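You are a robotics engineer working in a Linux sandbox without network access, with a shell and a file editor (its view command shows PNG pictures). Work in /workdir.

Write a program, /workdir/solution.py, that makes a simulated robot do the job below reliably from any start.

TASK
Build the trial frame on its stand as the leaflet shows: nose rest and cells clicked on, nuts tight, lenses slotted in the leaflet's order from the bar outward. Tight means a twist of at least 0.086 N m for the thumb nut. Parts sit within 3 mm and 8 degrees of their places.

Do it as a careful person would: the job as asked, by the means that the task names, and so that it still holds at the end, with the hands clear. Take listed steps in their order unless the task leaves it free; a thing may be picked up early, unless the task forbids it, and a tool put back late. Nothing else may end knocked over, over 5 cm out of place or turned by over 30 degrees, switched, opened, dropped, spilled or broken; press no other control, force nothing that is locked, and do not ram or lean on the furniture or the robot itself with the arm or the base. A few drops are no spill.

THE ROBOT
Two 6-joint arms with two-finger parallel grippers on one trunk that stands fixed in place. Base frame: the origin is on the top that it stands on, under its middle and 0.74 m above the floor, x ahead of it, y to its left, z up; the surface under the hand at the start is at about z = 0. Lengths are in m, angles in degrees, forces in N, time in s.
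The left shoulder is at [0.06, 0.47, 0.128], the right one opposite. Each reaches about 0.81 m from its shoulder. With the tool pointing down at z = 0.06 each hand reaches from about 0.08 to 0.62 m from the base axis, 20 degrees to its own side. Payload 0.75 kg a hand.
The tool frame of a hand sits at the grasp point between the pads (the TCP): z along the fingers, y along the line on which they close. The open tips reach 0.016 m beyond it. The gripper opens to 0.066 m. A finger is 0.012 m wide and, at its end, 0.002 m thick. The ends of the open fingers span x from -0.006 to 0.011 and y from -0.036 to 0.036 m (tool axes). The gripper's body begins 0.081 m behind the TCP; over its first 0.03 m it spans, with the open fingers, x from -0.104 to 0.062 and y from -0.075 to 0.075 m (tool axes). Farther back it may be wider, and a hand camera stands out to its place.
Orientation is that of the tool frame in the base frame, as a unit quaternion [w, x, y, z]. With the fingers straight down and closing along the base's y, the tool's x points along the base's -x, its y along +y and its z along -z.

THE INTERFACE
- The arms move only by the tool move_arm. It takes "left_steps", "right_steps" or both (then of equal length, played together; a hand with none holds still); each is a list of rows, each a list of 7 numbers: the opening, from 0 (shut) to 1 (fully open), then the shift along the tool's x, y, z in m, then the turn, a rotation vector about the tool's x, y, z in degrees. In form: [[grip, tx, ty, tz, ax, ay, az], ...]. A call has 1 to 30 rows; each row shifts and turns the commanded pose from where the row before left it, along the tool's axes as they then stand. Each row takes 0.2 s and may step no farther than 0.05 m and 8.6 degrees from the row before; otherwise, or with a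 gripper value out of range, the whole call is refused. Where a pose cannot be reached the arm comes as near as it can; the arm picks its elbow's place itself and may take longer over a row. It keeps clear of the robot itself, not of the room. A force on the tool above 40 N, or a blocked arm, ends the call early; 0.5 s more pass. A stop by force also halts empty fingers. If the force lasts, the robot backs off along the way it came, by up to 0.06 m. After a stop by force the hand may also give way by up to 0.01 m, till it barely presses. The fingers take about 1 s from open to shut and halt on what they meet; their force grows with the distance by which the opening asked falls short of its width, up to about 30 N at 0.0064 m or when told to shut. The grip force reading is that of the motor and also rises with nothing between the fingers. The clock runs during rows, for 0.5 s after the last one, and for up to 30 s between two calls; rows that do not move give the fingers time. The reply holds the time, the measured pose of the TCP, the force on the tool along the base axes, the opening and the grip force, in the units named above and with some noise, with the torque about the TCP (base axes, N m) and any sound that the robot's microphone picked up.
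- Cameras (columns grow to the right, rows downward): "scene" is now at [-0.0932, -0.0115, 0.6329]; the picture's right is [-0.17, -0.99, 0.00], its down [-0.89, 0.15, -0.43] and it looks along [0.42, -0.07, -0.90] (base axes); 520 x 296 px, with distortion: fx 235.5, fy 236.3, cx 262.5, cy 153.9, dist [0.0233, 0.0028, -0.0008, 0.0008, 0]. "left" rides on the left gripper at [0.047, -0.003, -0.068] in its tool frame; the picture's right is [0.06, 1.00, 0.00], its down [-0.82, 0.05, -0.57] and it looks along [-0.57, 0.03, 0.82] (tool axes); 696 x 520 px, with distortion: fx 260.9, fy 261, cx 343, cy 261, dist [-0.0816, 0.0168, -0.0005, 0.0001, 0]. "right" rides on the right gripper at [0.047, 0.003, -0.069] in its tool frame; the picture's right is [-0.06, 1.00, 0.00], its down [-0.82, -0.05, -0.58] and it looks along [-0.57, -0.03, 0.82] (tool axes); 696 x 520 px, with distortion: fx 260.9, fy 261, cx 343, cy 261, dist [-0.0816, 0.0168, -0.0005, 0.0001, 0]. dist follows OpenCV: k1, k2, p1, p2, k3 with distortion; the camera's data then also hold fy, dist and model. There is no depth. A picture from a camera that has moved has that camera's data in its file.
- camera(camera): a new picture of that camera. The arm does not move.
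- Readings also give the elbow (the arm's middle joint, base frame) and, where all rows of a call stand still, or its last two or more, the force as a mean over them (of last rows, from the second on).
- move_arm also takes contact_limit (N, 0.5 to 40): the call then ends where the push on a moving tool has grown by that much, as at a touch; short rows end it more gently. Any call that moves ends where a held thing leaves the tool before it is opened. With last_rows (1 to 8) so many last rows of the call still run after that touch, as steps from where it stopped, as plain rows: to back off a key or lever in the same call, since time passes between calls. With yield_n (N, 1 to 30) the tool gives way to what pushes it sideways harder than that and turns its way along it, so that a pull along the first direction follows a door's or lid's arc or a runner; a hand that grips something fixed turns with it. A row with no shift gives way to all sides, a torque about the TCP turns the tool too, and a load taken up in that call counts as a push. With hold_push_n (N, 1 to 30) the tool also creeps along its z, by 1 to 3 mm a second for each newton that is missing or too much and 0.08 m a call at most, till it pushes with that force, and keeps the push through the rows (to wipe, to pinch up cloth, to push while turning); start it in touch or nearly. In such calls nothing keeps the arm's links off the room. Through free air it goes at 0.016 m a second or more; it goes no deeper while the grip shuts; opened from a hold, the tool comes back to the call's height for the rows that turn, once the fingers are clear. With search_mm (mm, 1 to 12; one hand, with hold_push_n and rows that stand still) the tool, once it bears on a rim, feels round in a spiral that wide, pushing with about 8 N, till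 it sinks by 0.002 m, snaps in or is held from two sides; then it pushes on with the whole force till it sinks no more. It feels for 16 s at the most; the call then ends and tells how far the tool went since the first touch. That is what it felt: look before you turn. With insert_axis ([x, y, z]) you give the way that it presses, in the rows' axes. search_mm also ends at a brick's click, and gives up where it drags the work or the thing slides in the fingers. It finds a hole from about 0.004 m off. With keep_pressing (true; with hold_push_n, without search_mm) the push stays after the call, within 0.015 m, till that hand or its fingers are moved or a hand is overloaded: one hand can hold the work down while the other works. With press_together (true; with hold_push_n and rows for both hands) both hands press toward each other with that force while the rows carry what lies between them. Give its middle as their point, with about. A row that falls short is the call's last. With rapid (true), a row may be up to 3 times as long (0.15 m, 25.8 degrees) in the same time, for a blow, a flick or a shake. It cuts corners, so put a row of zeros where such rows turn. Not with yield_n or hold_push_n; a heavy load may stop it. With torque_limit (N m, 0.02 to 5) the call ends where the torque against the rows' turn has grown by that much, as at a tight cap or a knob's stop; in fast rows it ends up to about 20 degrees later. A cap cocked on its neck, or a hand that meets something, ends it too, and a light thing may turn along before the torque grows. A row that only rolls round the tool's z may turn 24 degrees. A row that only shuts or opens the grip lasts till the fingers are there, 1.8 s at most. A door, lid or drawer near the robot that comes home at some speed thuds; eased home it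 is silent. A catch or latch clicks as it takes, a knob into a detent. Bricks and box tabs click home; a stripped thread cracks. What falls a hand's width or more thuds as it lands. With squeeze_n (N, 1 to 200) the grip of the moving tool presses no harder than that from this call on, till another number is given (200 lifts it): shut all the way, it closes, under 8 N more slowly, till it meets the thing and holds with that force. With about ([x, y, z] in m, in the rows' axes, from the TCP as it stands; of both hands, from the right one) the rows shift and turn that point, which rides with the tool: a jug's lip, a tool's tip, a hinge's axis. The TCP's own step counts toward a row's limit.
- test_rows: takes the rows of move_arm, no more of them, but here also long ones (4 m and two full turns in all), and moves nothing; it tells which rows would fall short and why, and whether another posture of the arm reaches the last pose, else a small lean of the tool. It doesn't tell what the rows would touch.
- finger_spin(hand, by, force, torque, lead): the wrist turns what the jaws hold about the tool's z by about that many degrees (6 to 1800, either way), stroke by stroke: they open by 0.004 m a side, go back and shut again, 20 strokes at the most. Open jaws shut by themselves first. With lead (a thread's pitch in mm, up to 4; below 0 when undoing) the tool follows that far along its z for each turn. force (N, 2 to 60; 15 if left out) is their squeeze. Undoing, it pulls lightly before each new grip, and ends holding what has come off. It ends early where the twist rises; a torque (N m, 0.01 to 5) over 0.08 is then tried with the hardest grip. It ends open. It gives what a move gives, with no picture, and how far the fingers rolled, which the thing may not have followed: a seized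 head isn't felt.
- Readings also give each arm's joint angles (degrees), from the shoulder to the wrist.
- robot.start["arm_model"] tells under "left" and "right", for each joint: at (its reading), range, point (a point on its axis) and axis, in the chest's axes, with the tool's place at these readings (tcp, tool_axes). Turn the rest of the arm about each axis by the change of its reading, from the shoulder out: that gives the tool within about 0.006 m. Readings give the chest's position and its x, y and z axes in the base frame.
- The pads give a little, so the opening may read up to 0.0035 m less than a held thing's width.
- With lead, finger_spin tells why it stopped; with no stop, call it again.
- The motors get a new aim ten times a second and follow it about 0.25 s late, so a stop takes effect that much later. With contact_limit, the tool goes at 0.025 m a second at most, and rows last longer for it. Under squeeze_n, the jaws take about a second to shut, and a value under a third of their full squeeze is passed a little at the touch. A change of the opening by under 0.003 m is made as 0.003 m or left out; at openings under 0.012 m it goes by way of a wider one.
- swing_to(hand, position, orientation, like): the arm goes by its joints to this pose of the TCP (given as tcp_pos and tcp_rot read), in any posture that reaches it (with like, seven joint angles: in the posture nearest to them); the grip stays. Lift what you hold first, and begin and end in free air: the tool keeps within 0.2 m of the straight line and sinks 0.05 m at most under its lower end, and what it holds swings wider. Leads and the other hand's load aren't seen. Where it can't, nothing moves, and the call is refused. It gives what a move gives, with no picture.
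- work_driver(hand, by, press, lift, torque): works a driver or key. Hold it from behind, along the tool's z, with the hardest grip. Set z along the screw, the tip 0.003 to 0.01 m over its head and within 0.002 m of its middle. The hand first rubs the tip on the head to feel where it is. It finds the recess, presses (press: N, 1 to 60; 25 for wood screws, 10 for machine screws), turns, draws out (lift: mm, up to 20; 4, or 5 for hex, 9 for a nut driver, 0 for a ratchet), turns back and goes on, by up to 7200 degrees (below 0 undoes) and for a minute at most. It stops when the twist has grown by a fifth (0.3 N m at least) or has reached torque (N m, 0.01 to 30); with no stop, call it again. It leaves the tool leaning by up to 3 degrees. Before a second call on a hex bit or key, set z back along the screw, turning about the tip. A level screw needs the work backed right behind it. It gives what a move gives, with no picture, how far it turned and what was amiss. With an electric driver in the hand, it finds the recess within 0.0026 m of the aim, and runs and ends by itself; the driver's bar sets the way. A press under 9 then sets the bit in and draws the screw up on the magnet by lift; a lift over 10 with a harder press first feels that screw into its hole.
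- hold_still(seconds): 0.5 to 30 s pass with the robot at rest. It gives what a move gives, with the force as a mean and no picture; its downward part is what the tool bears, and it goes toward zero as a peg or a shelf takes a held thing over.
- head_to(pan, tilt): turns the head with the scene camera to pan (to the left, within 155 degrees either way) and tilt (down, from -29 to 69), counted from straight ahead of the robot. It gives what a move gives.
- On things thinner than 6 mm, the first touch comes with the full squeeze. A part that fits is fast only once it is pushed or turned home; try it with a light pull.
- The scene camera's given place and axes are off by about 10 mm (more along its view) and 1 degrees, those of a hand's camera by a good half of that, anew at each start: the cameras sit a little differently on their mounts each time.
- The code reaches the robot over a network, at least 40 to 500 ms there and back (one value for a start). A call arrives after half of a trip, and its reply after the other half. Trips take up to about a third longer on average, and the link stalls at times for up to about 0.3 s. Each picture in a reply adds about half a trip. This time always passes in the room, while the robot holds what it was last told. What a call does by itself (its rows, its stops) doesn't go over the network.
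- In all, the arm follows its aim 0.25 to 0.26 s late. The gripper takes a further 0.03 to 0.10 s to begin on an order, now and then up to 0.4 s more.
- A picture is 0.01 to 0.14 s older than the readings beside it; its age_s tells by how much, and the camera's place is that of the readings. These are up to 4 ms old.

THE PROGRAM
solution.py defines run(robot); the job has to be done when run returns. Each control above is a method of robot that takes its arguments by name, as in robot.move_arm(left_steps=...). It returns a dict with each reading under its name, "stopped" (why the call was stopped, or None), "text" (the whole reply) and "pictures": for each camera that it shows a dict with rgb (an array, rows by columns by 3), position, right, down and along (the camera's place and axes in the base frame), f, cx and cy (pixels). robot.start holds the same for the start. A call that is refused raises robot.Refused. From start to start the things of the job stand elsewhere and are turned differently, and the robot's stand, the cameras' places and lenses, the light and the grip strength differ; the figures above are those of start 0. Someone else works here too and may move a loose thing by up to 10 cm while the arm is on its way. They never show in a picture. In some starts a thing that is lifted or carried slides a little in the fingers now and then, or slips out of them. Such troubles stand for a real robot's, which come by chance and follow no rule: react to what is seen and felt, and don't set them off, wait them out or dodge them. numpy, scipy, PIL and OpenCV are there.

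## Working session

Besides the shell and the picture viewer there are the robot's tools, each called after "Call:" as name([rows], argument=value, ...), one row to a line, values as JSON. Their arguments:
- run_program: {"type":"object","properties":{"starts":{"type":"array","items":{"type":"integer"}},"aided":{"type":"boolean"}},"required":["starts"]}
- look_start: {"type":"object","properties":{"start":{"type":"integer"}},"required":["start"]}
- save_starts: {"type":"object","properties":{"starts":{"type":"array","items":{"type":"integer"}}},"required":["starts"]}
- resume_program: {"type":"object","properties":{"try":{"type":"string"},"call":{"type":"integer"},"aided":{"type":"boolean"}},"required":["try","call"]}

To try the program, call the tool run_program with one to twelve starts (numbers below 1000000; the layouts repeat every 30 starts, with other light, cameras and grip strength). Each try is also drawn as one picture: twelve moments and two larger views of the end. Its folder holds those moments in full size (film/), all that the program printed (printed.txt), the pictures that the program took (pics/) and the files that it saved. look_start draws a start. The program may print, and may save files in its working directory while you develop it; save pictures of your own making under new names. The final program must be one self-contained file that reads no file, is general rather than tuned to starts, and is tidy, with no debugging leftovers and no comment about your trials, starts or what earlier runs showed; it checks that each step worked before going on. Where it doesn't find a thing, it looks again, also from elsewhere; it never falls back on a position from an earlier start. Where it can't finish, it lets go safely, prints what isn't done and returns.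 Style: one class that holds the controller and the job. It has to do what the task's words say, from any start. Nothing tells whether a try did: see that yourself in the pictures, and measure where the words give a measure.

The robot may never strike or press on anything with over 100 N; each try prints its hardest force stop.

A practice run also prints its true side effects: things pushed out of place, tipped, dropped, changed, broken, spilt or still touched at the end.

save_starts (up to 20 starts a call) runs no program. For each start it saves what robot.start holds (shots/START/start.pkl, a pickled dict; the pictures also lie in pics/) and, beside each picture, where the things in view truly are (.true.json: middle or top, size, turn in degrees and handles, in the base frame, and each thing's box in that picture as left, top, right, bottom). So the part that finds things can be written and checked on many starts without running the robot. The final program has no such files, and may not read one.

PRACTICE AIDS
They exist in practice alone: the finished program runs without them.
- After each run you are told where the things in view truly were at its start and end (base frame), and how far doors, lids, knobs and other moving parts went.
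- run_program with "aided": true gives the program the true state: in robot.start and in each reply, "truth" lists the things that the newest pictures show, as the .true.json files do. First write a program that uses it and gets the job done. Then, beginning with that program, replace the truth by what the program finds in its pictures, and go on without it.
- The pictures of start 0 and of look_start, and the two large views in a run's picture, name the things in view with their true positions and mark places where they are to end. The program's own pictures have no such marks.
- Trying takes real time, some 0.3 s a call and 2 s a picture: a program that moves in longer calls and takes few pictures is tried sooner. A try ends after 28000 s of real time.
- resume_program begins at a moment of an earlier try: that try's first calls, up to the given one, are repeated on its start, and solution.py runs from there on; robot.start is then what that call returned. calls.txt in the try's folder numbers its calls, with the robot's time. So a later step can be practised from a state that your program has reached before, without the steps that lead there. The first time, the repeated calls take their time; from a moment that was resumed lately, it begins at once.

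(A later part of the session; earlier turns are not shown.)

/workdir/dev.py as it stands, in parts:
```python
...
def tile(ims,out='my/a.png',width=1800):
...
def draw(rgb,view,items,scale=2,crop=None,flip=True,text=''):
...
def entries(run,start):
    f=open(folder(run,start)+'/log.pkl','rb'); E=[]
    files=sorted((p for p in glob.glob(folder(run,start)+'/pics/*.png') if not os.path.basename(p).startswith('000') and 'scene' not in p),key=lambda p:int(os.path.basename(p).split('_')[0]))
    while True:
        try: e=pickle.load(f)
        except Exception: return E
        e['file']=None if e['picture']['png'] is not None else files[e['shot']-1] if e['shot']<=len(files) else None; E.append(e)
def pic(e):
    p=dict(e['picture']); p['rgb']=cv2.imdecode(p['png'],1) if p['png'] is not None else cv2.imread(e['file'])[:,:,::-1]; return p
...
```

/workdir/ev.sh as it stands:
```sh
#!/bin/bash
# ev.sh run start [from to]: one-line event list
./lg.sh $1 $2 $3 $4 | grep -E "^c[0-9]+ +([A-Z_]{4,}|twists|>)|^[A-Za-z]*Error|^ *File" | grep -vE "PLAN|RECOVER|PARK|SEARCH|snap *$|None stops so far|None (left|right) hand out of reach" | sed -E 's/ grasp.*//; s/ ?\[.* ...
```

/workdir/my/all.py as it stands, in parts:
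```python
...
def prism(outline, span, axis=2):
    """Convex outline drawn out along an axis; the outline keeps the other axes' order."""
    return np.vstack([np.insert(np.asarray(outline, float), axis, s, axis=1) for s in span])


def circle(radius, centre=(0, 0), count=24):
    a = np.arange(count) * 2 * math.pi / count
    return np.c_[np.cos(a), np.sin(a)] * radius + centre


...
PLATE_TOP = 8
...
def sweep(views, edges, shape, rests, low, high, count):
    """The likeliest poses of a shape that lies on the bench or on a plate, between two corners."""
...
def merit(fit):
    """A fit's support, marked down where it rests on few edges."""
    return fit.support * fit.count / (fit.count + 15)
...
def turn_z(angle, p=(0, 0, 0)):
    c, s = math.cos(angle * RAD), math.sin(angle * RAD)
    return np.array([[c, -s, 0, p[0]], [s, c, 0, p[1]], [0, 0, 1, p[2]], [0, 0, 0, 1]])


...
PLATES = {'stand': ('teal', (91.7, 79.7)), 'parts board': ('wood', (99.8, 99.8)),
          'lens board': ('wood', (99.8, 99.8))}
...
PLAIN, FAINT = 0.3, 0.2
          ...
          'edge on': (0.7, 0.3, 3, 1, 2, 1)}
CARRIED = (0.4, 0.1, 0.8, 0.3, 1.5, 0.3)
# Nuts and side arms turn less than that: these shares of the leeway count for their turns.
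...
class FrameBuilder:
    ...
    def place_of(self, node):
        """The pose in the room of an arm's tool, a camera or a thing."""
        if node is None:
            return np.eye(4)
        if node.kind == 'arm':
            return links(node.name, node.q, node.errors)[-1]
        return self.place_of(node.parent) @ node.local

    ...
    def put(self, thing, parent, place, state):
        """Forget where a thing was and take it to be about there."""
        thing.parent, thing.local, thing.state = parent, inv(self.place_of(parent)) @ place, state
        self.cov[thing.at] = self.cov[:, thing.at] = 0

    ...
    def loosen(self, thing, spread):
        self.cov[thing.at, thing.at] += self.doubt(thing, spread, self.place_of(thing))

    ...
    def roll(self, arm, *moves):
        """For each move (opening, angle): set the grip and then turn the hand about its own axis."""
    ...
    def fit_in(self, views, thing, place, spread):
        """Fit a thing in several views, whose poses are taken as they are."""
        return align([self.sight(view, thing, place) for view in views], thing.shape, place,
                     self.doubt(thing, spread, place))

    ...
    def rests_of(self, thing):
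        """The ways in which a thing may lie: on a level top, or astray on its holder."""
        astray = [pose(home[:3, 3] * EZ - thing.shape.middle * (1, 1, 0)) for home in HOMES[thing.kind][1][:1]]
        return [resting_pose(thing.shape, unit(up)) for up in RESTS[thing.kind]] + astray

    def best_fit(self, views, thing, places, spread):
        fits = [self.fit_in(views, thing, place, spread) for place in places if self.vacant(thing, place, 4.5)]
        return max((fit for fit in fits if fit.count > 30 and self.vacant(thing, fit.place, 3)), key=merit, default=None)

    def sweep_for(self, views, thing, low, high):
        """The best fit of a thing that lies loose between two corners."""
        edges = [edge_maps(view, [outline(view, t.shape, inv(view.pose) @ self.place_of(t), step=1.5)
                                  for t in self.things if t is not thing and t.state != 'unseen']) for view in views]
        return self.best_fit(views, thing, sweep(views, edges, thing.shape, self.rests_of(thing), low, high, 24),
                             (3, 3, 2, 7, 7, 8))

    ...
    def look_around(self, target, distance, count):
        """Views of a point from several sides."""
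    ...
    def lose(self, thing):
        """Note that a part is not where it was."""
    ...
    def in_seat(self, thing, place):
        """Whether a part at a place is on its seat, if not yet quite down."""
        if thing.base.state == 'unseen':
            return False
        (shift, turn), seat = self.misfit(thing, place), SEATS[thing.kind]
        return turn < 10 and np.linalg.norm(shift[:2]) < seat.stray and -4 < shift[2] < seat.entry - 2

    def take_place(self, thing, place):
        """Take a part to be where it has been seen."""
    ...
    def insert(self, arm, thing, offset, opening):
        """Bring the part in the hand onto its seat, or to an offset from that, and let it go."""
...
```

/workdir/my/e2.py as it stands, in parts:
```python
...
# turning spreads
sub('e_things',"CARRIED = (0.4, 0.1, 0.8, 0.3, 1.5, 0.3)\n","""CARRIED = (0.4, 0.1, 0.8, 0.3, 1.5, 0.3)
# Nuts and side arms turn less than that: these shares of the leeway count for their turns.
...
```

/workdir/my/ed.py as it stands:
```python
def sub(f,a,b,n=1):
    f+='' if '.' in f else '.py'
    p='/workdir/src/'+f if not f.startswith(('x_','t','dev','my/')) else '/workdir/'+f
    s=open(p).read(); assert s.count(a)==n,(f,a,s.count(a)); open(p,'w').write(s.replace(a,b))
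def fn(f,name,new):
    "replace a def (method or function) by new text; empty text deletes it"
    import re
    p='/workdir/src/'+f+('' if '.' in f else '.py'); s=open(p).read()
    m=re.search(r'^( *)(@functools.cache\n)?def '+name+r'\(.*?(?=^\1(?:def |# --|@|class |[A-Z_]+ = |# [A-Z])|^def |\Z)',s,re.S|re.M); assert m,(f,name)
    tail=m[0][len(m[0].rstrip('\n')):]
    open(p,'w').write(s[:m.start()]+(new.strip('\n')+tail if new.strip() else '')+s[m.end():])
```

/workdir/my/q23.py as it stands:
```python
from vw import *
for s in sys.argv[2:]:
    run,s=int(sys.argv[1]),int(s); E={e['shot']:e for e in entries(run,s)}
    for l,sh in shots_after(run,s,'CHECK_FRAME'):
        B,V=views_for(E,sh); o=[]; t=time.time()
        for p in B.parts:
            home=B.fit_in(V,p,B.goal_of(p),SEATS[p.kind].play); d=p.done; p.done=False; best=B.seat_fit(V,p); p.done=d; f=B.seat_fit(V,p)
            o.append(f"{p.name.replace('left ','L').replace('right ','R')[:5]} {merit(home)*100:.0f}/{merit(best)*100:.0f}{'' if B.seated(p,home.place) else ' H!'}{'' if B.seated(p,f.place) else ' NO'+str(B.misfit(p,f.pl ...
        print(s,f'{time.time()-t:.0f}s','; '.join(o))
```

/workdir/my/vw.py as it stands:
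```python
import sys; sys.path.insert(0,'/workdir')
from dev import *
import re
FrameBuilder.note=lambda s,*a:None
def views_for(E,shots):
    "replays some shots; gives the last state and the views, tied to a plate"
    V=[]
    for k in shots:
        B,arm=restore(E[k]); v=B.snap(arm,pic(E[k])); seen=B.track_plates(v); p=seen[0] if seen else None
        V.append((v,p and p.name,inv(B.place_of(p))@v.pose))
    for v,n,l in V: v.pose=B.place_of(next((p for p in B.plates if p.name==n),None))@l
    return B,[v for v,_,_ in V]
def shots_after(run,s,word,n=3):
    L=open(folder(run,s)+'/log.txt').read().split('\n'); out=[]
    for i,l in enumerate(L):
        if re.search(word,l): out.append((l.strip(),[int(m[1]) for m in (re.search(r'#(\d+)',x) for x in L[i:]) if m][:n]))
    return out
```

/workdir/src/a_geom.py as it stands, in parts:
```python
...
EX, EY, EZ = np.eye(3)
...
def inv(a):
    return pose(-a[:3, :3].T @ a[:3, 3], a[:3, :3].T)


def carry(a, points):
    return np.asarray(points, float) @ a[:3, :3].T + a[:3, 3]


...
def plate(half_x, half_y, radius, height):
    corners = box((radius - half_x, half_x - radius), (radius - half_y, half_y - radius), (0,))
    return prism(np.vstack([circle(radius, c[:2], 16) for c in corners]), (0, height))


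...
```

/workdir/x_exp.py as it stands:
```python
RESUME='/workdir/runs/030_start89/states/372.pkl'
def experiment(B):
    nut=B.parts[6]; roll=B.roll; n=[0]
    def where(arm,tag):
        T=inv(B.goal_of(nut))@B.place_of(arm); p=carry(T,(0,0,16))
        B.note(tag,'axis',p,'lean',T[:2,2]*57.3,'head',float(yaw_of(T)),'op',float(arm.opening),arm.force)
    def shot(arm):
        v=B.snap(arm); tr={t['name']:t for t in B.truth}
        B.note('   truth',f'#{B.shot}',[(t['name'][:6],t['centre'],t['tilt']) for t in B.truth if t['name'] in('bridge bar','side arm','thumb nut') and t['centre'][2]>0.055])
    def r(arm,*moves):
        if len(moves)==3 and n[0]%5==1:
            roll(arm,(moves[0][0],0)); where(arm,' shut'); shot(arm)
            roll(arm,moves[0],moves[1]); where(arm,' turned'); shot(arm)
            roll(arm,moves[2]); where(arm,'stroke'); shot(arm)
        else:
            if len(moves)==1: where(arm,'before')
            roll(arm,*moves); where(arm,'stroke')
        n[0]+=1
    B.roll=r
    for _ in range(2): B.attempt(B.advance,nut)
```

```bash
cd /workdir && M=1800 ./ev.sh 30 79; M=1500 ./ev.sh 30 61 300 520; cat src/a_geom.py | grep -nE "^def |^class " | cut -c1-110; cat dev.py | head -60 | cut -c1-160
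```

```text
c0 SURVEY; pk r bar;c36 ins r bar; ex nose; pk l nose;c85 ho nose;c102 ins r nose; pk l Lcell;c151 ins l Lcell; ex Rcell; pk l Rcell;c200 ho Rcell;c218 ins r Rcell; pk l Larm;c256 ins l Larm; ex Rarm; pk l Rarm;c299 ins l Rarm; ex Lnut; pk l Lnut;c349 ins l Lnut; run Lnut; run Lnut; tight Lnut; twists 32:11 13 15; ex Rnut; pk l Rnut;c500 !Rnut does not show; ex Rnut; LOSE Rnut; FIND Rnut; ex Rnut; pk l Rnut;c534 ho Rnut;c540 !Rnut does not show;c540 REVIEW_LOAD left;c543 ho Rnut;c549 !Rnut does not show;c549 REVIEW_LOAD left;c552 ho Rnut;c559 !Rnut does not show;c559 REVIEW_LOAD left;c562 ho Rnut;c569 !Rnut does not show;c569 REVIEW_LOAD left;c569 SET_ASIDE left; LOSE Rnut; FIND Rnut; ex Rnut; LOSE Rnut;c653 SKIPPED Rnut the Rnut is nowhere to be seen; pk r red;c673 ins r red; pk r black;c704 ins r black; pk r yellow;c740 ins r yellow; pk r blue;c772 ins r blue; ex blue; pk r green;c811 ins r green; pk r white;c855 ins r white;c873 str Lcell;c895 str Lcell;c911 str Rcell;c933 str Rcell;c949 CHECK_FRAME; FIND Rnut; ex Rnut; LOSE Rnut;c1026 SKIPPED Rnut the Rnut is nowhere to be seen;c1026 CHECK_FRAME; FIND Rnut; ex Rnut; LOSE Rnut;c1105 SKIPPED Rnut the Rnut is nowhere to be seen;c1105 CHECK_FRAME; FIND Rnut; ex Rnut; LOSE Rnut;c1184 SKIPPED Rnut the Rnut is nowhere to be seen;

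c300 ins l Rarm; ex Lnut; pk l Lnut;c346 ins l Lnut;c362 > move_arm None heard: thud; ex Lnut; LOSE Lnut; FIND Lnut; ex Lnut; pk r Lnut;c394 !fingers do not get down beside the Lnut; ex Lnut; pk r Lnut;c421 ho Lnut;c442 ins l Lnut; run Lnut; run Lnut;

14:class Node(SimpleNamespace):
27:def unit(v):
32:def rot(v):
37:def rotvec(matrix):
41:def pose(p=(0, 0, 0), turn=(0, 0, 0)):
49:def inv(a):
53:def carry(a, points):
57:def twist(a):
62:def nudge(a, step):
67:def stepped(a, step):
72:def gap(a, b):
77:def adjoint(a):
86:def scatter(frame, spread):
92:def lifted(a, dz):
96:def yaw_of(a):
100:def angle_between(a, b):
104:def wrap(angle):
112:def box(x, y, z):
116:def prism(outline, span, axis=2):
121:def circle(radius, centre=(0, 0), count=24):
126:def ring(inner, outer, span, axis=2, centre=(0, 0), count=24):
131:def plate(half_x, half_y, radius, height):
136:def mirrored(solids, axis=0):
142:def make_shape(parts):
162:def sample_edges(shape, hulls, materials, spacing=0.8):
192:def depth_in(shape, points, reach=0.0):
204:def hidden_by(shape, eye, points):
222:def lengthwise(shape):
227:def resting_pose(shape, up):
import glob,pickle,time,sys
exec(compile(''.join(open(f).read() for f in sorted(glob.glob('/workdir/src/[a-z]_*.py'))),'/workdir/my/all.py','exec'))
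open('/workdir/my/all.py','w').write(''.join(open(f).read() for f in sorted(glob.glob('/workdir/src/[a-z]_*.py'))))
from lib import sheet,load
np.set_printoptions(precision=2,suppress=True,linewidth=190)
def tile(ims,out='my/a.png',width=1800):
    rows=[[]]
    for im in ims:
        if rows[-1] and sum(i.shape[1]+4 for i in rows[-1])+im.shape[1]>width: rows.append([])
        rows[-1].append(im)
    R=[]
    for r in rows:
        h=max(i.shape[0] for i in r); x=np.hstack([cv2.copyMakeBorder(i,0,h-i.shape[0]+4,0,4,0) for i in r]); R.append(x)
    w=max(r.shape[1] for r in R); cv2.imwrite(out,np.vstack([cv2.copyMakeBorder(r,0,0,0,w-r.shape[1],0) for r in R]))
MOUNT={'left':pose((47.05,-2.82,-68.7),(-28.083,-26.428,83.64)),'right':pose((47.05,2.82,-68.7),(-26.85,-28.553,90.216))}
def start_truth(s):
    import json; T={}
    for f in glob.glob(f'/workdir/shots/{s}/pics/*.true.json'):
        for t in json.load(open(f))['things']: T[t['name'],tuple(t['centre'])]=t
    return list(T.values())
class Fake:
    class Refused(Exception): pass
    def __init__(s,start): s.start=start
def fake(s): return Fake(pickle.load(open(f'/workdir/shots/{s}/start.pkl','rb')))
def draw(rgb,view,items,scale=2,crop=None,flip=True,text=''):
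    "items: (shape, place in room[, others]) or fit lines"
    im=cv2.resize(np.uint8(rgb)[:,:,::-1],None,fx=scale,fy=scale,interpolation=cv2.INTER_CUBIC); P=[]
    for it in items:
        o=outline(view,it[0],inv(view.pose)@it[1],it[2] if len(it)>2 else (),2.5); P.append(o.pixel)
        if not len(o.pixel): continue
        off,w=find_edges(view,o,3); g=borne_out(off,w,np.zeros(len(off)),1.0)
        for p,gg in zip(o.pixel,g): cv2.circle(im,tuple(np.round(((p+0.5)*scale-0.5)*4).astype(int)),3,(0,255,0) if gg>0.3 else (0,0,255),-1,cv2.LINE_AA,2)
    if crop is not None and len(np.vstack(P)):
        P=np.vstack(P if crop>0 else P[-1:]); lo=np.maximum(0,(P.min(0)-abs(crop))*scale).astype(int); hi=((P.max(0)+abs(crop))*scale).astype(int); im=im[lo[1]:
    im=np.ascontiguousarray(im[::-1,::-1] if flip else im)
    if text: cv2.putText(im,text,(3,14),0,0.5,(255,0,255),1,cv2.LINE_AA)
    return im
STARTS=list(range(30))+[46,76,106,136,166,196,226,256]
class Sim:
    "kinematic stand-in for the robot: rows are followed exactly"
    class Refused(Exception): pass
    def __init__(s,n):
        s.start=fake(n).start; s.T={h:tool_reading(s.start,h) for h in SIDE}; s.op={h:66. for h in SIDE}; s.t=0; s.q={h:joints_for(h,s.T[h]) for h in SIDE}
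        s.m={h:inv(s.T[h])@camera_reading(s.start['pictures'][h]) for h in SIDE}
    def reply(s):
        r={'stopped':None,'time':s.t,'text':''}
        for h,T in s.T.items():
            q=s.q[h]; T=links(h,q)[-1]; x,y,z,w=Rotation.from_matrix(T[:3,:3]).as_quat()
            r.update({h+'_tcp_pos':T[:3,3]/1000,h+'_tcp_rot':[w,x,y,z],h+'_joint angles':np.insert(q,2,0),h+'_opening':s.op[h]/1000,h+'_ft_force':[0,0,0],h+'_to
        return r
    def play(s,h):
        a=joints_for(h,s.T[h]); s.q[h]=np.clip(s.q[h],a-drag(a,1),a-drag(a,-1))
    def swing_to(s,hand,position,orientation,like):
        s.T[hand]=tool_reading({hand+'_tcp_pos':position,hand+'_tcp_rot':orientation},hand); s.play(hand); return s.reply()
    def move_arm(s,**kw):
        for h in SIDE:
            for r in kw.get(h+'_steps',[]): s.T[h]=s.T[h]@pose(np.array(r[1:4])*1000,r[4:]); s.op[h]=66*r[0]; s.t+=0.2; s.play(h)
        return s.reply()
    def camera(s,camera):
        C=tool_reading(s.reply(),camera)@s.m[camera]; p=dict(s.start['pictures'][camera]); p.update(position=C[:3,3]/1000,right=C[:3,0],down=C[:3,1],along=C[:3,
```

```bash
cd /workdir && cp -r src old/src_ctx11 && echo 'LIMIT,SKIP=2400,14' > x_exp.py && cat > my/e1.py <<'E'
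import sys; sys.path.insert(0,'/workdir/my')
from ed import *
fn('i_find','examine','''
    def lying_fit(self, views, thing):
        """The best fit of a loose part about where it was. If that is in doubt, each way to lie there is tried."""
        place, middle = self.place_of(thing), carry(self.place_of(thing), thing.shape.middle)[:2]
        fits = [self.best_fit(views, thing, [place], UNSURE), self.sweep_for(views, thing, middle - 30, middle + 30)]
        fit = max(filter(None, fits), key=merit, default=None)
        if fit is None or not FAINT < merit(fit) < 0.55:
            return fit
        middle = carry(fit.place, thing.shape.middle) * (1, 1, 0)
        floor = PLATE_TOP * EZ if self.plate_under(middle) else 0
        places = [turn_z(yaw, middle + floor) @ rest for rest in self.rests_of(thing) for yaw in range(0, 360, 24)]
        return max(filter(None, (fit, self.best_fit(views, thing, places, UNSURE))), key=merit)

    def examine(self, thing):
        """Look closely at a part from several sides and settle how it lies."""
        middle = carry(self.place_of(thing), thing.shape.middle)
        views = self.look_around(middle, 110 + 1.3 * thing.shape.radius, 3)
        fit = views and (self.seat_fit if thing.state == 'placed' else self.lying_fit)(views, thing)
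        # The more has gone wrong with a part, the plainer it has to show.
        least = PLAIN + 0.05 * min(3, thing.impasses + len(thing.failed))
        if fit and merit(fit) > (FAINT if thing.done and self.in_seat(thing, fit.place) else least):
            self.take_place(thing, fit.place)
        else:
            self.lose(thing)
            thing.blanks.append(middle[:2])
''')
fn('i_find','lay','''
    def plate_under(self, point):
        return next((plate for plate in self.plates if plate.state != 'unseen'
                     and np.all(np.abs(carry(inv(self.place_of(plate)), point)[:2]) < PLATES[plate.name][1])), None)

    def lay(self, thing, place):
        """Take a part to lie loose at about a place, and to go along with the plate that it is on."""
        self.put(thing, self.plate_under(carry(place, thing.shape.middle)), place, 'loose')
        self.loosen(thing, (1.5, 1.5, 0.7, 2, 2, 3))
''')
sub('g_look','''        return self.best_fit(views, thing, sweep(views, edges, thing.shape, self.rests_of(thing), low, high, 24),
                             (3, 3, 2, 7, 7, 8))''','''        places = sweep(views, edges, thing.shape, self.rests_of(thing), low, high, 24)
        return self.best_fit(views, thing, places, UNSURE)''')
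sub('e_things','''CARRIED = (0.4, 0.1, 0.8, 0.3, 1.5, 0.3)''','''CARRIED, UNSURE = (0.4, 0.1, 0.8, 0.3, 1.5, 0.3), (3, 3, 2, 7, 7, 8)''')
E
python my/e1.py; sed -n 222,238p src/a_geom.py; cat > my/q40.py <<'E'
from vw import *
def go(run,s,shots,k):
    E={e['shot']:e for e in entries(run,s)}
    B,V=views_for(E,shots); t=B.parts[k]; t0=time.process_time()
    place=B.place_of(t); m=carry(place,t.shape.middle)[:2]
    old=max(filter(None,[B.best_fit(V,t,[place],UNSURE),B.sweep_for(V,t,m-30,m+30)]),key=merit); t1=time.process_time()
    f=B.lying_fit(V,t)
    print(run,s,shots,t.name,t.state,'old %.2f'%merit(old),old.place[2,:3],'new %.2f'%merit(f),f.place[2,:3],carry(f.place,t.shape.middle),'%.1f %.1f s'%(t1-t0,time.process_time()-t1),[(x['centre'],x.get('tilt')) for x in E[shots[-1]]['truth'] if 'nut' in x['name']])
go(30,79,[105,106,107],7); go(30,79,[125,126,127],7); go(30,61,[116,117,118],6)
E
cd my && python q40.py
```

```text
def lengthwise(shape):
    """The axis along which a shape is longest."""
    return np.eye(3)[np.ptp(shape.hull, axis=0).argmax()]


def resting_pose(shape, up):
    """The pose of a shape that lies on the level z = 0 with one of its directions up, over the origin."""
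    axis = np.cross(up, EZ)
    turn = rot((unit(axis) if axis.any() else EX) * angle_between(up, EZ))
    lowest = ((shape.hull - shape.middle) @ turn.T)[:, 2].min()
    return pose((0, 0, -lowest), turn) @ pose(-shape.middle)


MATERIALS = ['steel', 'teal', 'wood', 'dark', 'orange', 'brass', 'pale',
             'red', 'blue', 'yellow', 'green', 'white', 'black']


30 79 [105, 106, 107] right nut loose old 0.39 [ 0.02 -0.01 -1.  ] new 0.43 [-0.  1. -0.] [331.8  148.47   8.5 ] 1.6 2.3 s [([0.334, 0.145, 0.008], 90), ([0.267, -0.01, 0.086], 0)]
30 79 [125, 126, 127] right nut loose old 0.35 [ 0.01  0.01 -1.  ] new 0.45 [ 0.    1.   -0.01] [167.86   9.94   7.39] 0.6 1.7 s [([0.17, 0.008, 0.007], 90), ([0.267, -0.01, 0.086], 0)]Traceback (most recent call last):
  File "/workdir/my/q40.py", line 9, in <module>
    go(30,79,[105,106,107],7); go(30,79,[125,126,127],7); go(30,61,[116,117,118],6)
                                                          ~~^^^^^^^^^^^^^^^^^^^^^^^
  File "/workdir/my/q40.py", line 6, in go
    old=max(filter(None,[B.best_fit(V,t,[place],UNSURE),B.sweep_for(V,t,m-30,m+30)]),key=merit); t1=time.process_time()
ValueError: max() iterable argument is empty
```

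```bash
cd /workdir && cat > my/q40.py <<'E'
from vw import *
ims=[]
def go(run,s,shots,k):
    E={e['shot']:e for e in entries(run,s)}
    B,V=views_for(E,shots); t=B.parts[k]; t0=time.process_time()
    f=B.lying_fit(V,t)
    print(run,s,shots,t.name,t.state,f and ('new %.2f'%merit(f),f.support,f.count,f.place[2,:3],carry(f.place,t.shape.middle)),[(x['centre'],x.get('tilt')) for x in E[shots[-1]]['truth'] if 'nut' in x['name']])
    if f:
        for v,k in zip(V,shots): ims.append(draw(pic(E[k])['rgb'],v,[(t.shape,f.place)],5,crop=12))
go(30,79,[105,106,107],7); go(30,79,[125,126,127],7)
for l,sh in shots_after(30,61,'EXAMINE left nut')[1:]: print(l,sh); go(30,61,sh,6)
tile(ims,'/workdir/my/a.png',1500)
E
cd my && python q40.py
```

```text
30 79 [105, 106, 107] right nut loose ('new 0.43', np.float64(0.4891301995615687), 118, array([-0.,  1., -0.]), array([331.8 , 148.47,   8.5 ])) [([0.334, 0.145, 0.008], 90), ([0.267, -0.01, 0.086], 0)]
30 79 [125, 126, 127] right nut loose ('new 0.45', np.float64(0.5153666579643401), 102, array([ 0.  ,  1.  , -0.01]), array([167.86,   9.94,   7.39])) [([0.17, 0.008, 0.007], 90), ([0.267, -0.01, 0.086], 0)]
569 c364 EXAMINE left nut [81, 82, 83]
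30 61 [81, 82, 83] left nut placed ('new 0.02', np.float64(0.019558223995759065), 211, array([-0.03, -0.16,  0.99]), array([166.42, -43.19,  89.98])) [([0.21, 0.174, 0.007], 90), ([0.15, -0.096, 0.006], 180)]
599 c377  EXAMINE left nut [87, 88, 89]
30 61 [87, 88, 89] left nut loose ('new 0.68', np.float64(0.7237211880352038), 222, array([ 0.01,  0.  , -1.  ]), array([ 150.45, -100.17,    6.48])) [([0.15, -0.096, 0.006], 180)]
645 c395 EXAMINE left nut [92, 93, 94]
30 61 [92, 93, 94] left nut loose ('new 0.67', np.float64(0.717139181857229), 220, array([ 0., -0., -1.]), array([ 150.27, -100.27,    6.65])) [([0.15, -0.096, 0.006], 180)]
```

View /workdir/my/a.png

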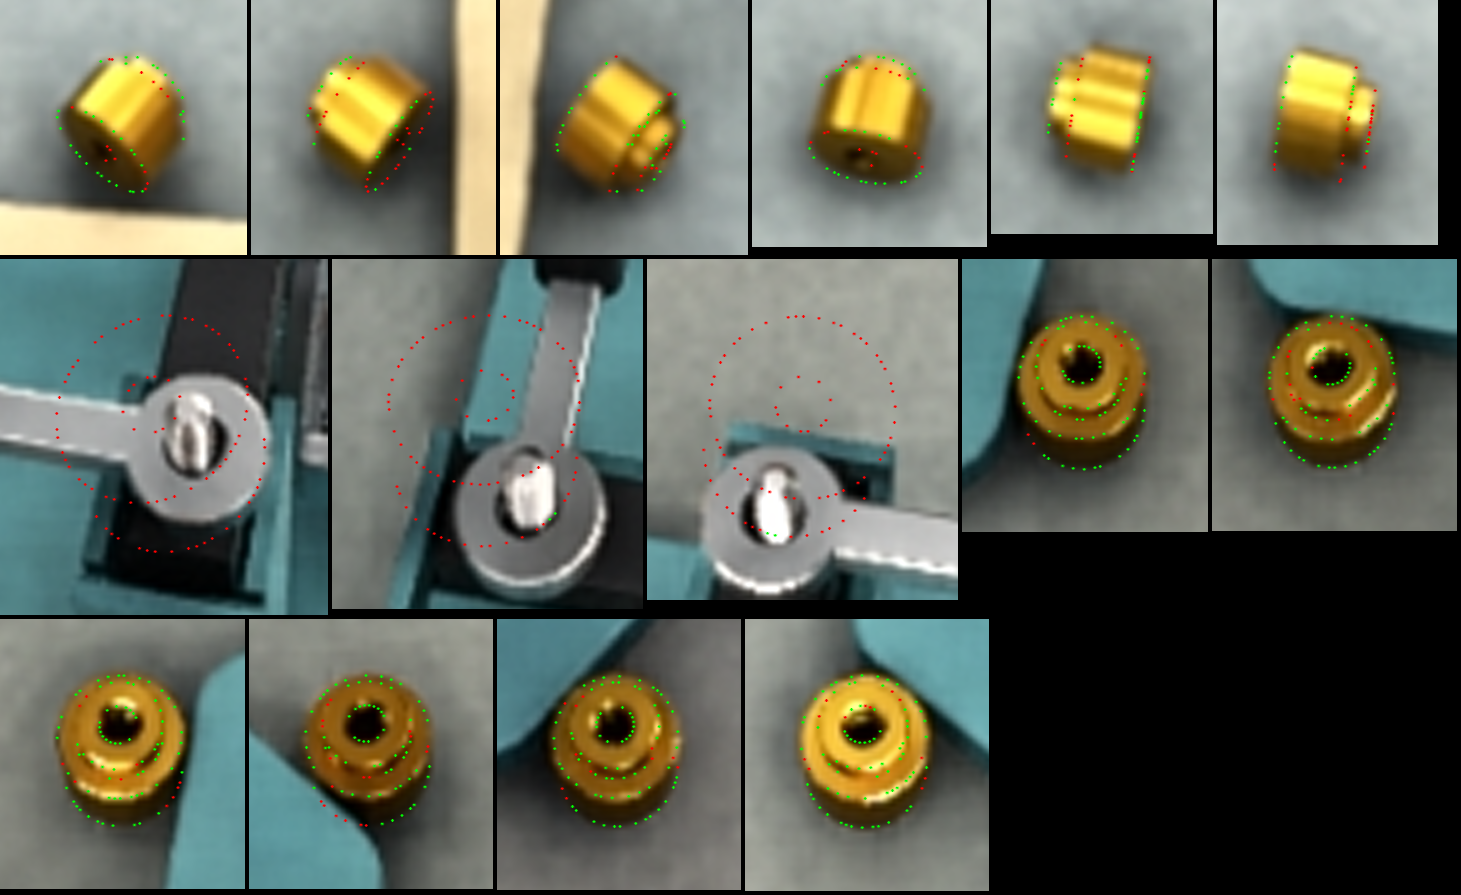

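```bash
cd /workdir && sed -n 112,220p src/a_geom.py
```

```text
def box(x, y, z):
    return np.array(list(itertools.product(x, y, z)), float)


def prism(outline, span, axis=2):
    """Convex outline drawn out along an axis; the outline keeps the other axes' order."""
    return np.vstack([np.insert(np.asarray(outline, float), axis, s, axis=1) for s in span])


def circle(radius, centre=(0, 0), count=24):
    a = np.arange(count) * 2 * math.pi / count
    return np.c_[np.cos(a), np.sin(a)] * radius + centre


def ring(inner, outer, span, axis=2, centre=(0, 0), count=24):
    a, b = circle(inner, centre, count), circle(outer, centre, count)
    return [prism([a[i - 1], a[i], b[i], b[i - 1]], span, axis) for i in range(count)]


def plate(half_x, half_y, radius, height):
    corners = box((radius - half_x, half_x - radius), (radius - half_y, half_y - radius), (0,))
    return prism(np.vstack([circle(radius, c[:2], 16) for c in corners]), (0, height))


def mirrored(solids, axis=0):
    flip = np.ones(3)
    flip[axis] = -1
    return list(solids) + [s * flip for s in solids]


def make_shape(parts):
    """A rigid thing made of convex solids, given as {material: [corner points, ...]}."""
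    solids = [s for group in parts.values() for s in group]
    hulls = [ConvexHull(s) for s in solids]
    faces = [np.unique(h.equations.round(6) + 0.0, axis=0) for h in hulls]
    planes = np.zeros((len(faces), max(map(len, faces)), 4))
    planes[:, :, 3] = -1e6
    for k, f in enumerate(faces):
        planes[k, :len(f)] = f
    corners = np.vstack(solids)
    middle = (corners.min(0) + corners.max(0)) / 2
    shape = SimpleNamespace(
        solids=solids, planes=planes, middle=middle, radius=np.linalg.norm(corners - middle, axis=1).max(),
        low=np.array([s.min(0) for s in solids]), high=np.array([s.max(0) for s in solids]),
        hull=corners[ConvexHull(corners).vertices])
    sample_edges(shape, hulls, [m for m, group in parts.items() for _ in group])
    shape.cloud = shape.point[np.unique((shape.point / 1.5).round(), axis=0, return_index=True)[1]]
    return shape


def sample_edges(shape, hulls, materials, spacing=0.8):
    """Give a shape points along its open edges, each with its tangent and its two faces' normals."""
    rows = []
    for hull, material in zip(hulls, materials):
        for f, (corners, others) in enumerate(zip(hull.simplices, hull.neighbors)):
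            for k, g in enumerate(others):
                n1, n2 = hull.equations[f, :3], hull.equations[g, :3]
                if g < f or n1 @ n2 > 0.9999:
                    continue
                a, b = hull.points[np.delete(corners, k)]
                length = np.linalg.norm(b - a)
                count = max(1, round(length / spacing))
                same = np.r_[(b - a) / length, n1, n2, length / count, MATERIALS.index(material)]
                rows.append(np.c_[a + np.outer(np.arange(count) + 0.5, b - a) / count, np.tile(same, (count, 1))])
    point, tangent, n1, n2, rest = np.hsplit(np.vstack(rows), (3, 6, 9, 12))
    cosine = np.sum(n1 * n2, 1, keepdims=True)
    # Directions that lead away from the edge along each of its two faces.
    t1, t2 = unit(n1 * cosine - n2), unit(n2 * cosine - n1)
    open1 = depth_in(shape, point + 0.03 * n1 + 0.15 * t1) <= 0
    open2 = depth_in(shape, point + 0.03 * n2 + 0.15 * t2) <= 0
    crease = (depth_in(shape, point + 0.1 * (n1 + n2)) > 0) & (open1 ^ open2)
    keep = (open1 & open2) | crease
    n1 = np.where((crease & open2)[:, None], n2, n1)
    n2 = np.where(crease[:, None], n1, n2)
    shape.point, shape.tangent, shape.n1, shape.n2 = point[keep], tangent[keep], n1[keep], n2[keep]
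    shape.inward, shape.smooth = unit(t1 + t2)[keep], (~crease & (cosine[:, 0] > 0.9))[keep]
    shape.length, shape.material = rest[keep, 0], rest[keep, 1].astype(int)
    shape.rank = np.arange(keep.sum()) * 0.6180339887 % 1


def depth_in(shape, points, reach=0.0):
    """How far each point is inside a shape (negative outside, down to -reach)."""
    out = np.full(len(points), -reach - 1e-6)
    near = np.flatnonzero(np.all((points > shape.low.min(0) - reach) & (points < shape.high.max(0) + reach), 1))
    p = points[near, None]
    i, k = np.nonzero(np.all((p > shape.low - reach) & (p < shape.high + reach), 2))
    planes = shape.planes[k]
    inside = -(np.einsum('nfk,nk->nf', planes[:, :, :3], points[near[i]]) + planes[:, :, 3]).max(1)
    np.maximum.at(out, near[i], inside)
    return out


def hidden_by(shape, eye, points):
    """Which of the points a shape hides from the eye."""
    hidden = np.zeros(len(points), bool)
    far = np.linalg.norm(points - eye, axis=1)
    ray = (points - eye) / far[:, None]
    centre = (shape.low + shape.high) / 2 - eye
    radius = np.linalg.norm(shape.high - shape.low, axis=1) / 2
    along = ray @ centre.T
    i, k = np.nonzero((np.sum(centre ** 2, 1) - along ** 2 < radius ** 2) & (along - radius < far[:, None]))
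    slope = np.einsum('nfk,nk->nf', shape.planes[k, :, :3], ray[i])
    slope[np.abs(slope) < 1e-9] = 1e-9
    cross = -(shape.planes @ np.r_[eye, 1] + 0.05)[k] / slope
    enter = np.where(slope < 0, cross, 0).max(1)
    leave = np.where(slope > 0, cross, np.inf).min(1)
    hidden[i[(enter < leave) & (enter < far[i] - 0.3)]] = True
    return hidden
```

```bash
cd /workdir && (cd my; python q23.py 30 85 62 2>&1 | cut -c1-250 | tail -8); cat > my/e2.py <<'E'
import sys; sys.path.insert(0,'/workdir/my')
from ed import *
fn('a_geom','ring','''
def ring(inner, outer, span, axis=2, centre=(0, 0), count=24):
    """A ring made of wedges; they meet in the middles of its outer faces."""
    corners = circle(outer, centre, count)
    a, b = ((c + np.roll(c, 1, 0)) / 2 for c in (circle(inner, centre, count), corners))
    return [prism([a[i - 1], a[i], b[i], corners[i - 1], b[i - 1]], span, axis) for i in range(count)]
''')
E
python my/e2.py; cd my; python q23.py 30 85 62 2>&1 | cut -c1-250 | tail -8; python q40.py | cut -c1-200
```

```text
85 15s bar 52/53; nose  56/57; Lcell 50/50; Rcell 53/53; Lside 66/66; Rside 67/67; Lnut 66/66; Rnut 67/68; red l 47/55; black 40/43; yello 51/51; blue  49/52; green 49/51; white 47/50
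62 18s bar 51/52; nose  59/59; Lcell 51/51; Rcell 52/52; Lside 61/63; Rside 65/66; Lnut 59/60; Rnut 58/59; red l 31/52; black 34/34; yello 48/49; blue  53/54; green 55/55; white 48/49
85 18s bar 53/53; nose  56/57; Lcell 52/52; Rcell 51/52; Lside 63/65; Rside 67/67; Lnut 66/67; Rnut 69/70; red l 45/53; black 46/48; yello 37/48; blue  51/51 NO(array([ 1.07, -2.16,  1.24]), np.float64(3.1087360138896107)); green 49/51; white 48/49
62 17s bar 51/51; nose  59/59; Lcell 50/50; Rcell 50/50; Lside 61/62; Rside 64/66; Lnut 58/59; Rnut 63/63; red l 31/51; black 32/34; yello 49/51; blue  56/57; green 54/54; white 46/49
30 79 [105, 106, 107] right nut loose ('new 0.43', np.float64(0.471078961362371), 139, array([-0.,  1., -0.]), array([331.7 , 148.48,   8.19])) [([0.334, 0.145, 0.008], 90), ([0.267, -0.01, 0.086], 0)
30 79 [125, 126, 127] right nut loose ('new 0.48', np.float64(0.5367900207260904), 133, array([ 0.,  1., -0.]), array([167.86,   9.88,   7.34])) [([0.17, 0.008, 0.007], 90), ([0.267, -0.01, 0.086], 0)
569 c364 EXAMINE left nut [81, 82, 83]
30 61 [81, 82, 83] left nut placed ('new 0.02', np.float64(0.02094998911754863), 238, array([ 0.02, -0.07,  1.  ]), array([167.1 , -42.28,  89.6 ])) [([0.21, 0.174, 0.007], 90), ([0.15, -0.096, 0.006]
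599 c377  EXAMINE left nut [87, 88, 89]
30 61 [87, 88, 89] left nut loose ('new 0.68', np.float64(0.7198241894949989), 239, array([ 0.01,  0.  , -1.  ]), array([ 150.43, -100.15,    6.59])) [([0.15, -0.096, 0.006], 180)]
645 c395 EXAMINE left nut [92, 93, 94]
30 61 [92, 93, 94] left nut loose ('new 0.67', np.float64(0.7178429112750392), 236, array([-0.  ,  0.01, -1.  ]), array([ 150.26, -100.32,    6.68])) [([0.15, -0.096, 0.006], 180)]
```

View /workdir/my/a.png

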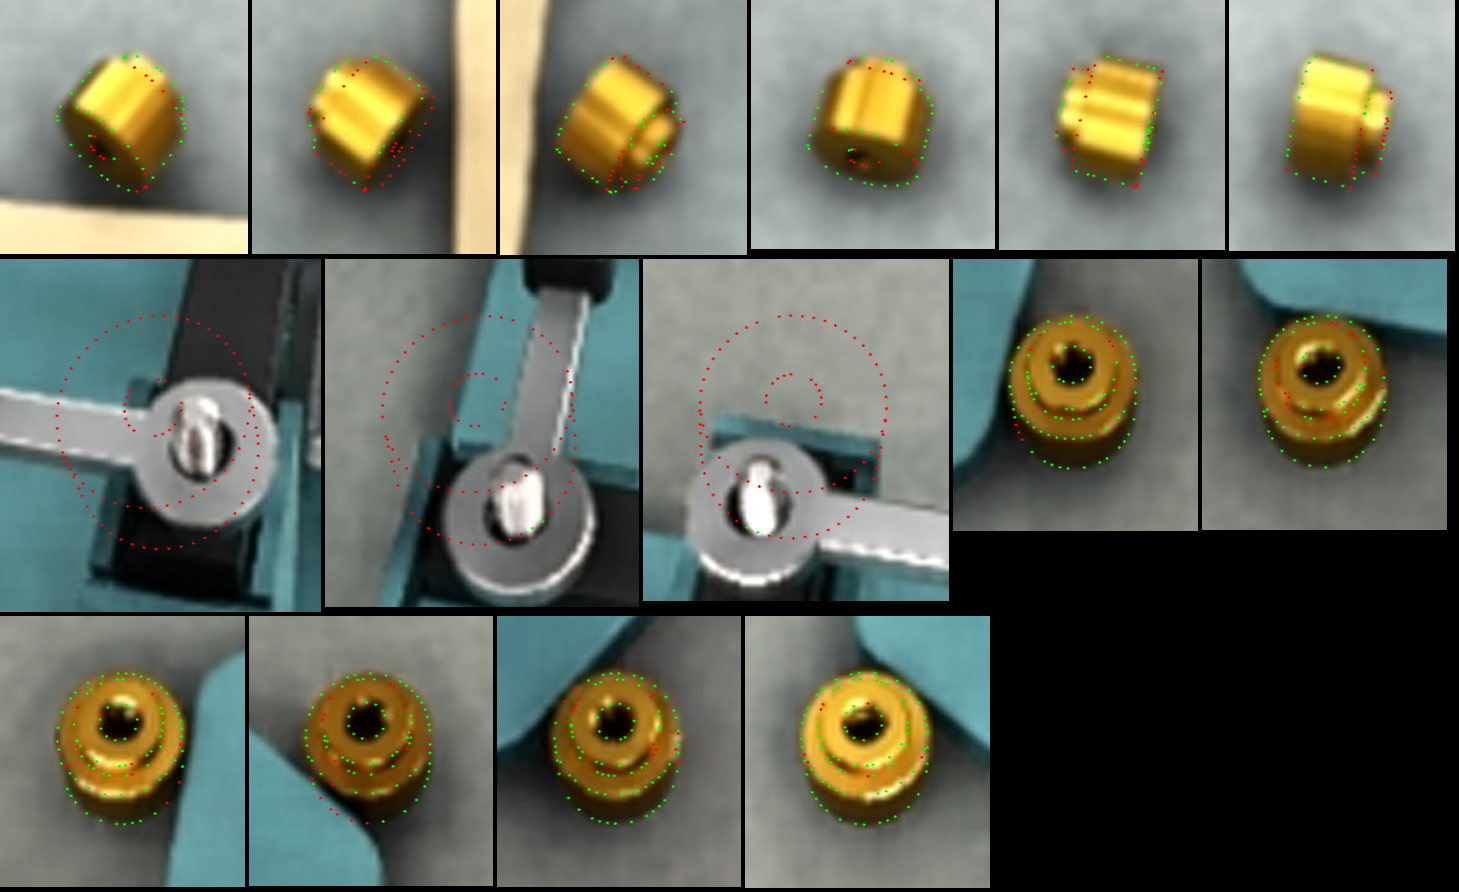

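```bash
cd /workdir/my && cat > q41.py <<'E'
from vw import *
def go(run,s,shots,k):
    E={e['shot']:e for e in entries(run,s)}
    B,V=views_for(E,shots); t=B.parts[k]
    f=B.lying_fit(V,t)
    if not f: print('none'); return
    middle=carry(f.place,t.shape.middle)*(1,1,0); floor=PLATE_TOP*EZ if B.plate_under(middle) else 0
    out=[]
    for rest in B.rests_of(t):
        g=B.best_fit(V,t,[turn_z(y,middle+floor)@rest for y in range(0,360,24)],UNSURE)
        if g: 
            per=[B.fit_in([v],t,g.place,(0.8,0.8,0.8,1,1,2)) for v in V]
            out.append('%s %.2f/%.2f'%(rest[2,:3],merit(g),np.average([p.support for p in per],weights=[p.count for p in per])))
    print(run,s,shots,'; '.join(out),[(x.get('tilt')) for x in E[shots[-1]]['truth'] if 'nut' in x['name']])
go(30,79,[105,106,107],7); go(30,79,[125,126,127],7); go(30,61,[87,88,89],6)
for l,sh in shots_after(30,61,'EXAMINE right nut')+shots_after(30,79,'EXAMINE right nut'): print(l,sh)
go(30,61,[116,117,118],7)
E
python q41.py
```

```text
30 79 [105, 106, 107] [0. 0. 1.] 0.34/0.38; [ 0.  0. -1.] 0.39/0.43; [0. 1. 0.] 0.44/0.48; [0. 0. 1.] 0.34/0.40 [90, 0]
30 79 [125, 126, 127] [0. 0. 1.] 0.34/0.37; [ 0.  0. -1.] 0.37/0.42; [0. 1. 0.] 0.49/0.54; [0. 0. 1.] 0.27/0.32 [90, 0]
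30 61 [87, 88, 89] [0. 0. 1.] 0.71/0.78; [ 0.  0. -1.] 0.68/0.72; [0. 1. 0.] 0.41/0.44; [0. 0. 1.] 0.72/0.78 [180]
1000 c597 EXAMINE right nut [116, 117, 118]
1033 c608 EXAMINE right nut [121, 122, 123]
1120 c646  EXAMINE right nut [133, 134, 135]
1204 c699 EXAMINE right nut [143, 144, 145]
744 c490 EXAMINE right nut [94, 95, 96]
770 c501 EXAMINE right nut [99, 100, 101]
794 c513  EXAMINE right nut [105, 106, 107]
962 c588  EXAMINE right nut [125, 126, 127]
1533 c962  EXAMINE right nut [215, 216, 217]
1715 c1040  EXAMINE right nut [251, 252, 253]
1894 c1119  EXAMINE right nut [287, 288, 289]
30 61 [116, 117, 118] [0. 0. 1.] 0.34/0.40; [ 0.  0. -1.] 0.37/0.41; [0. 1. 0.] 0.53/0.63; [0. 0. 1.] 0.33/0.38 [90, 0]
```

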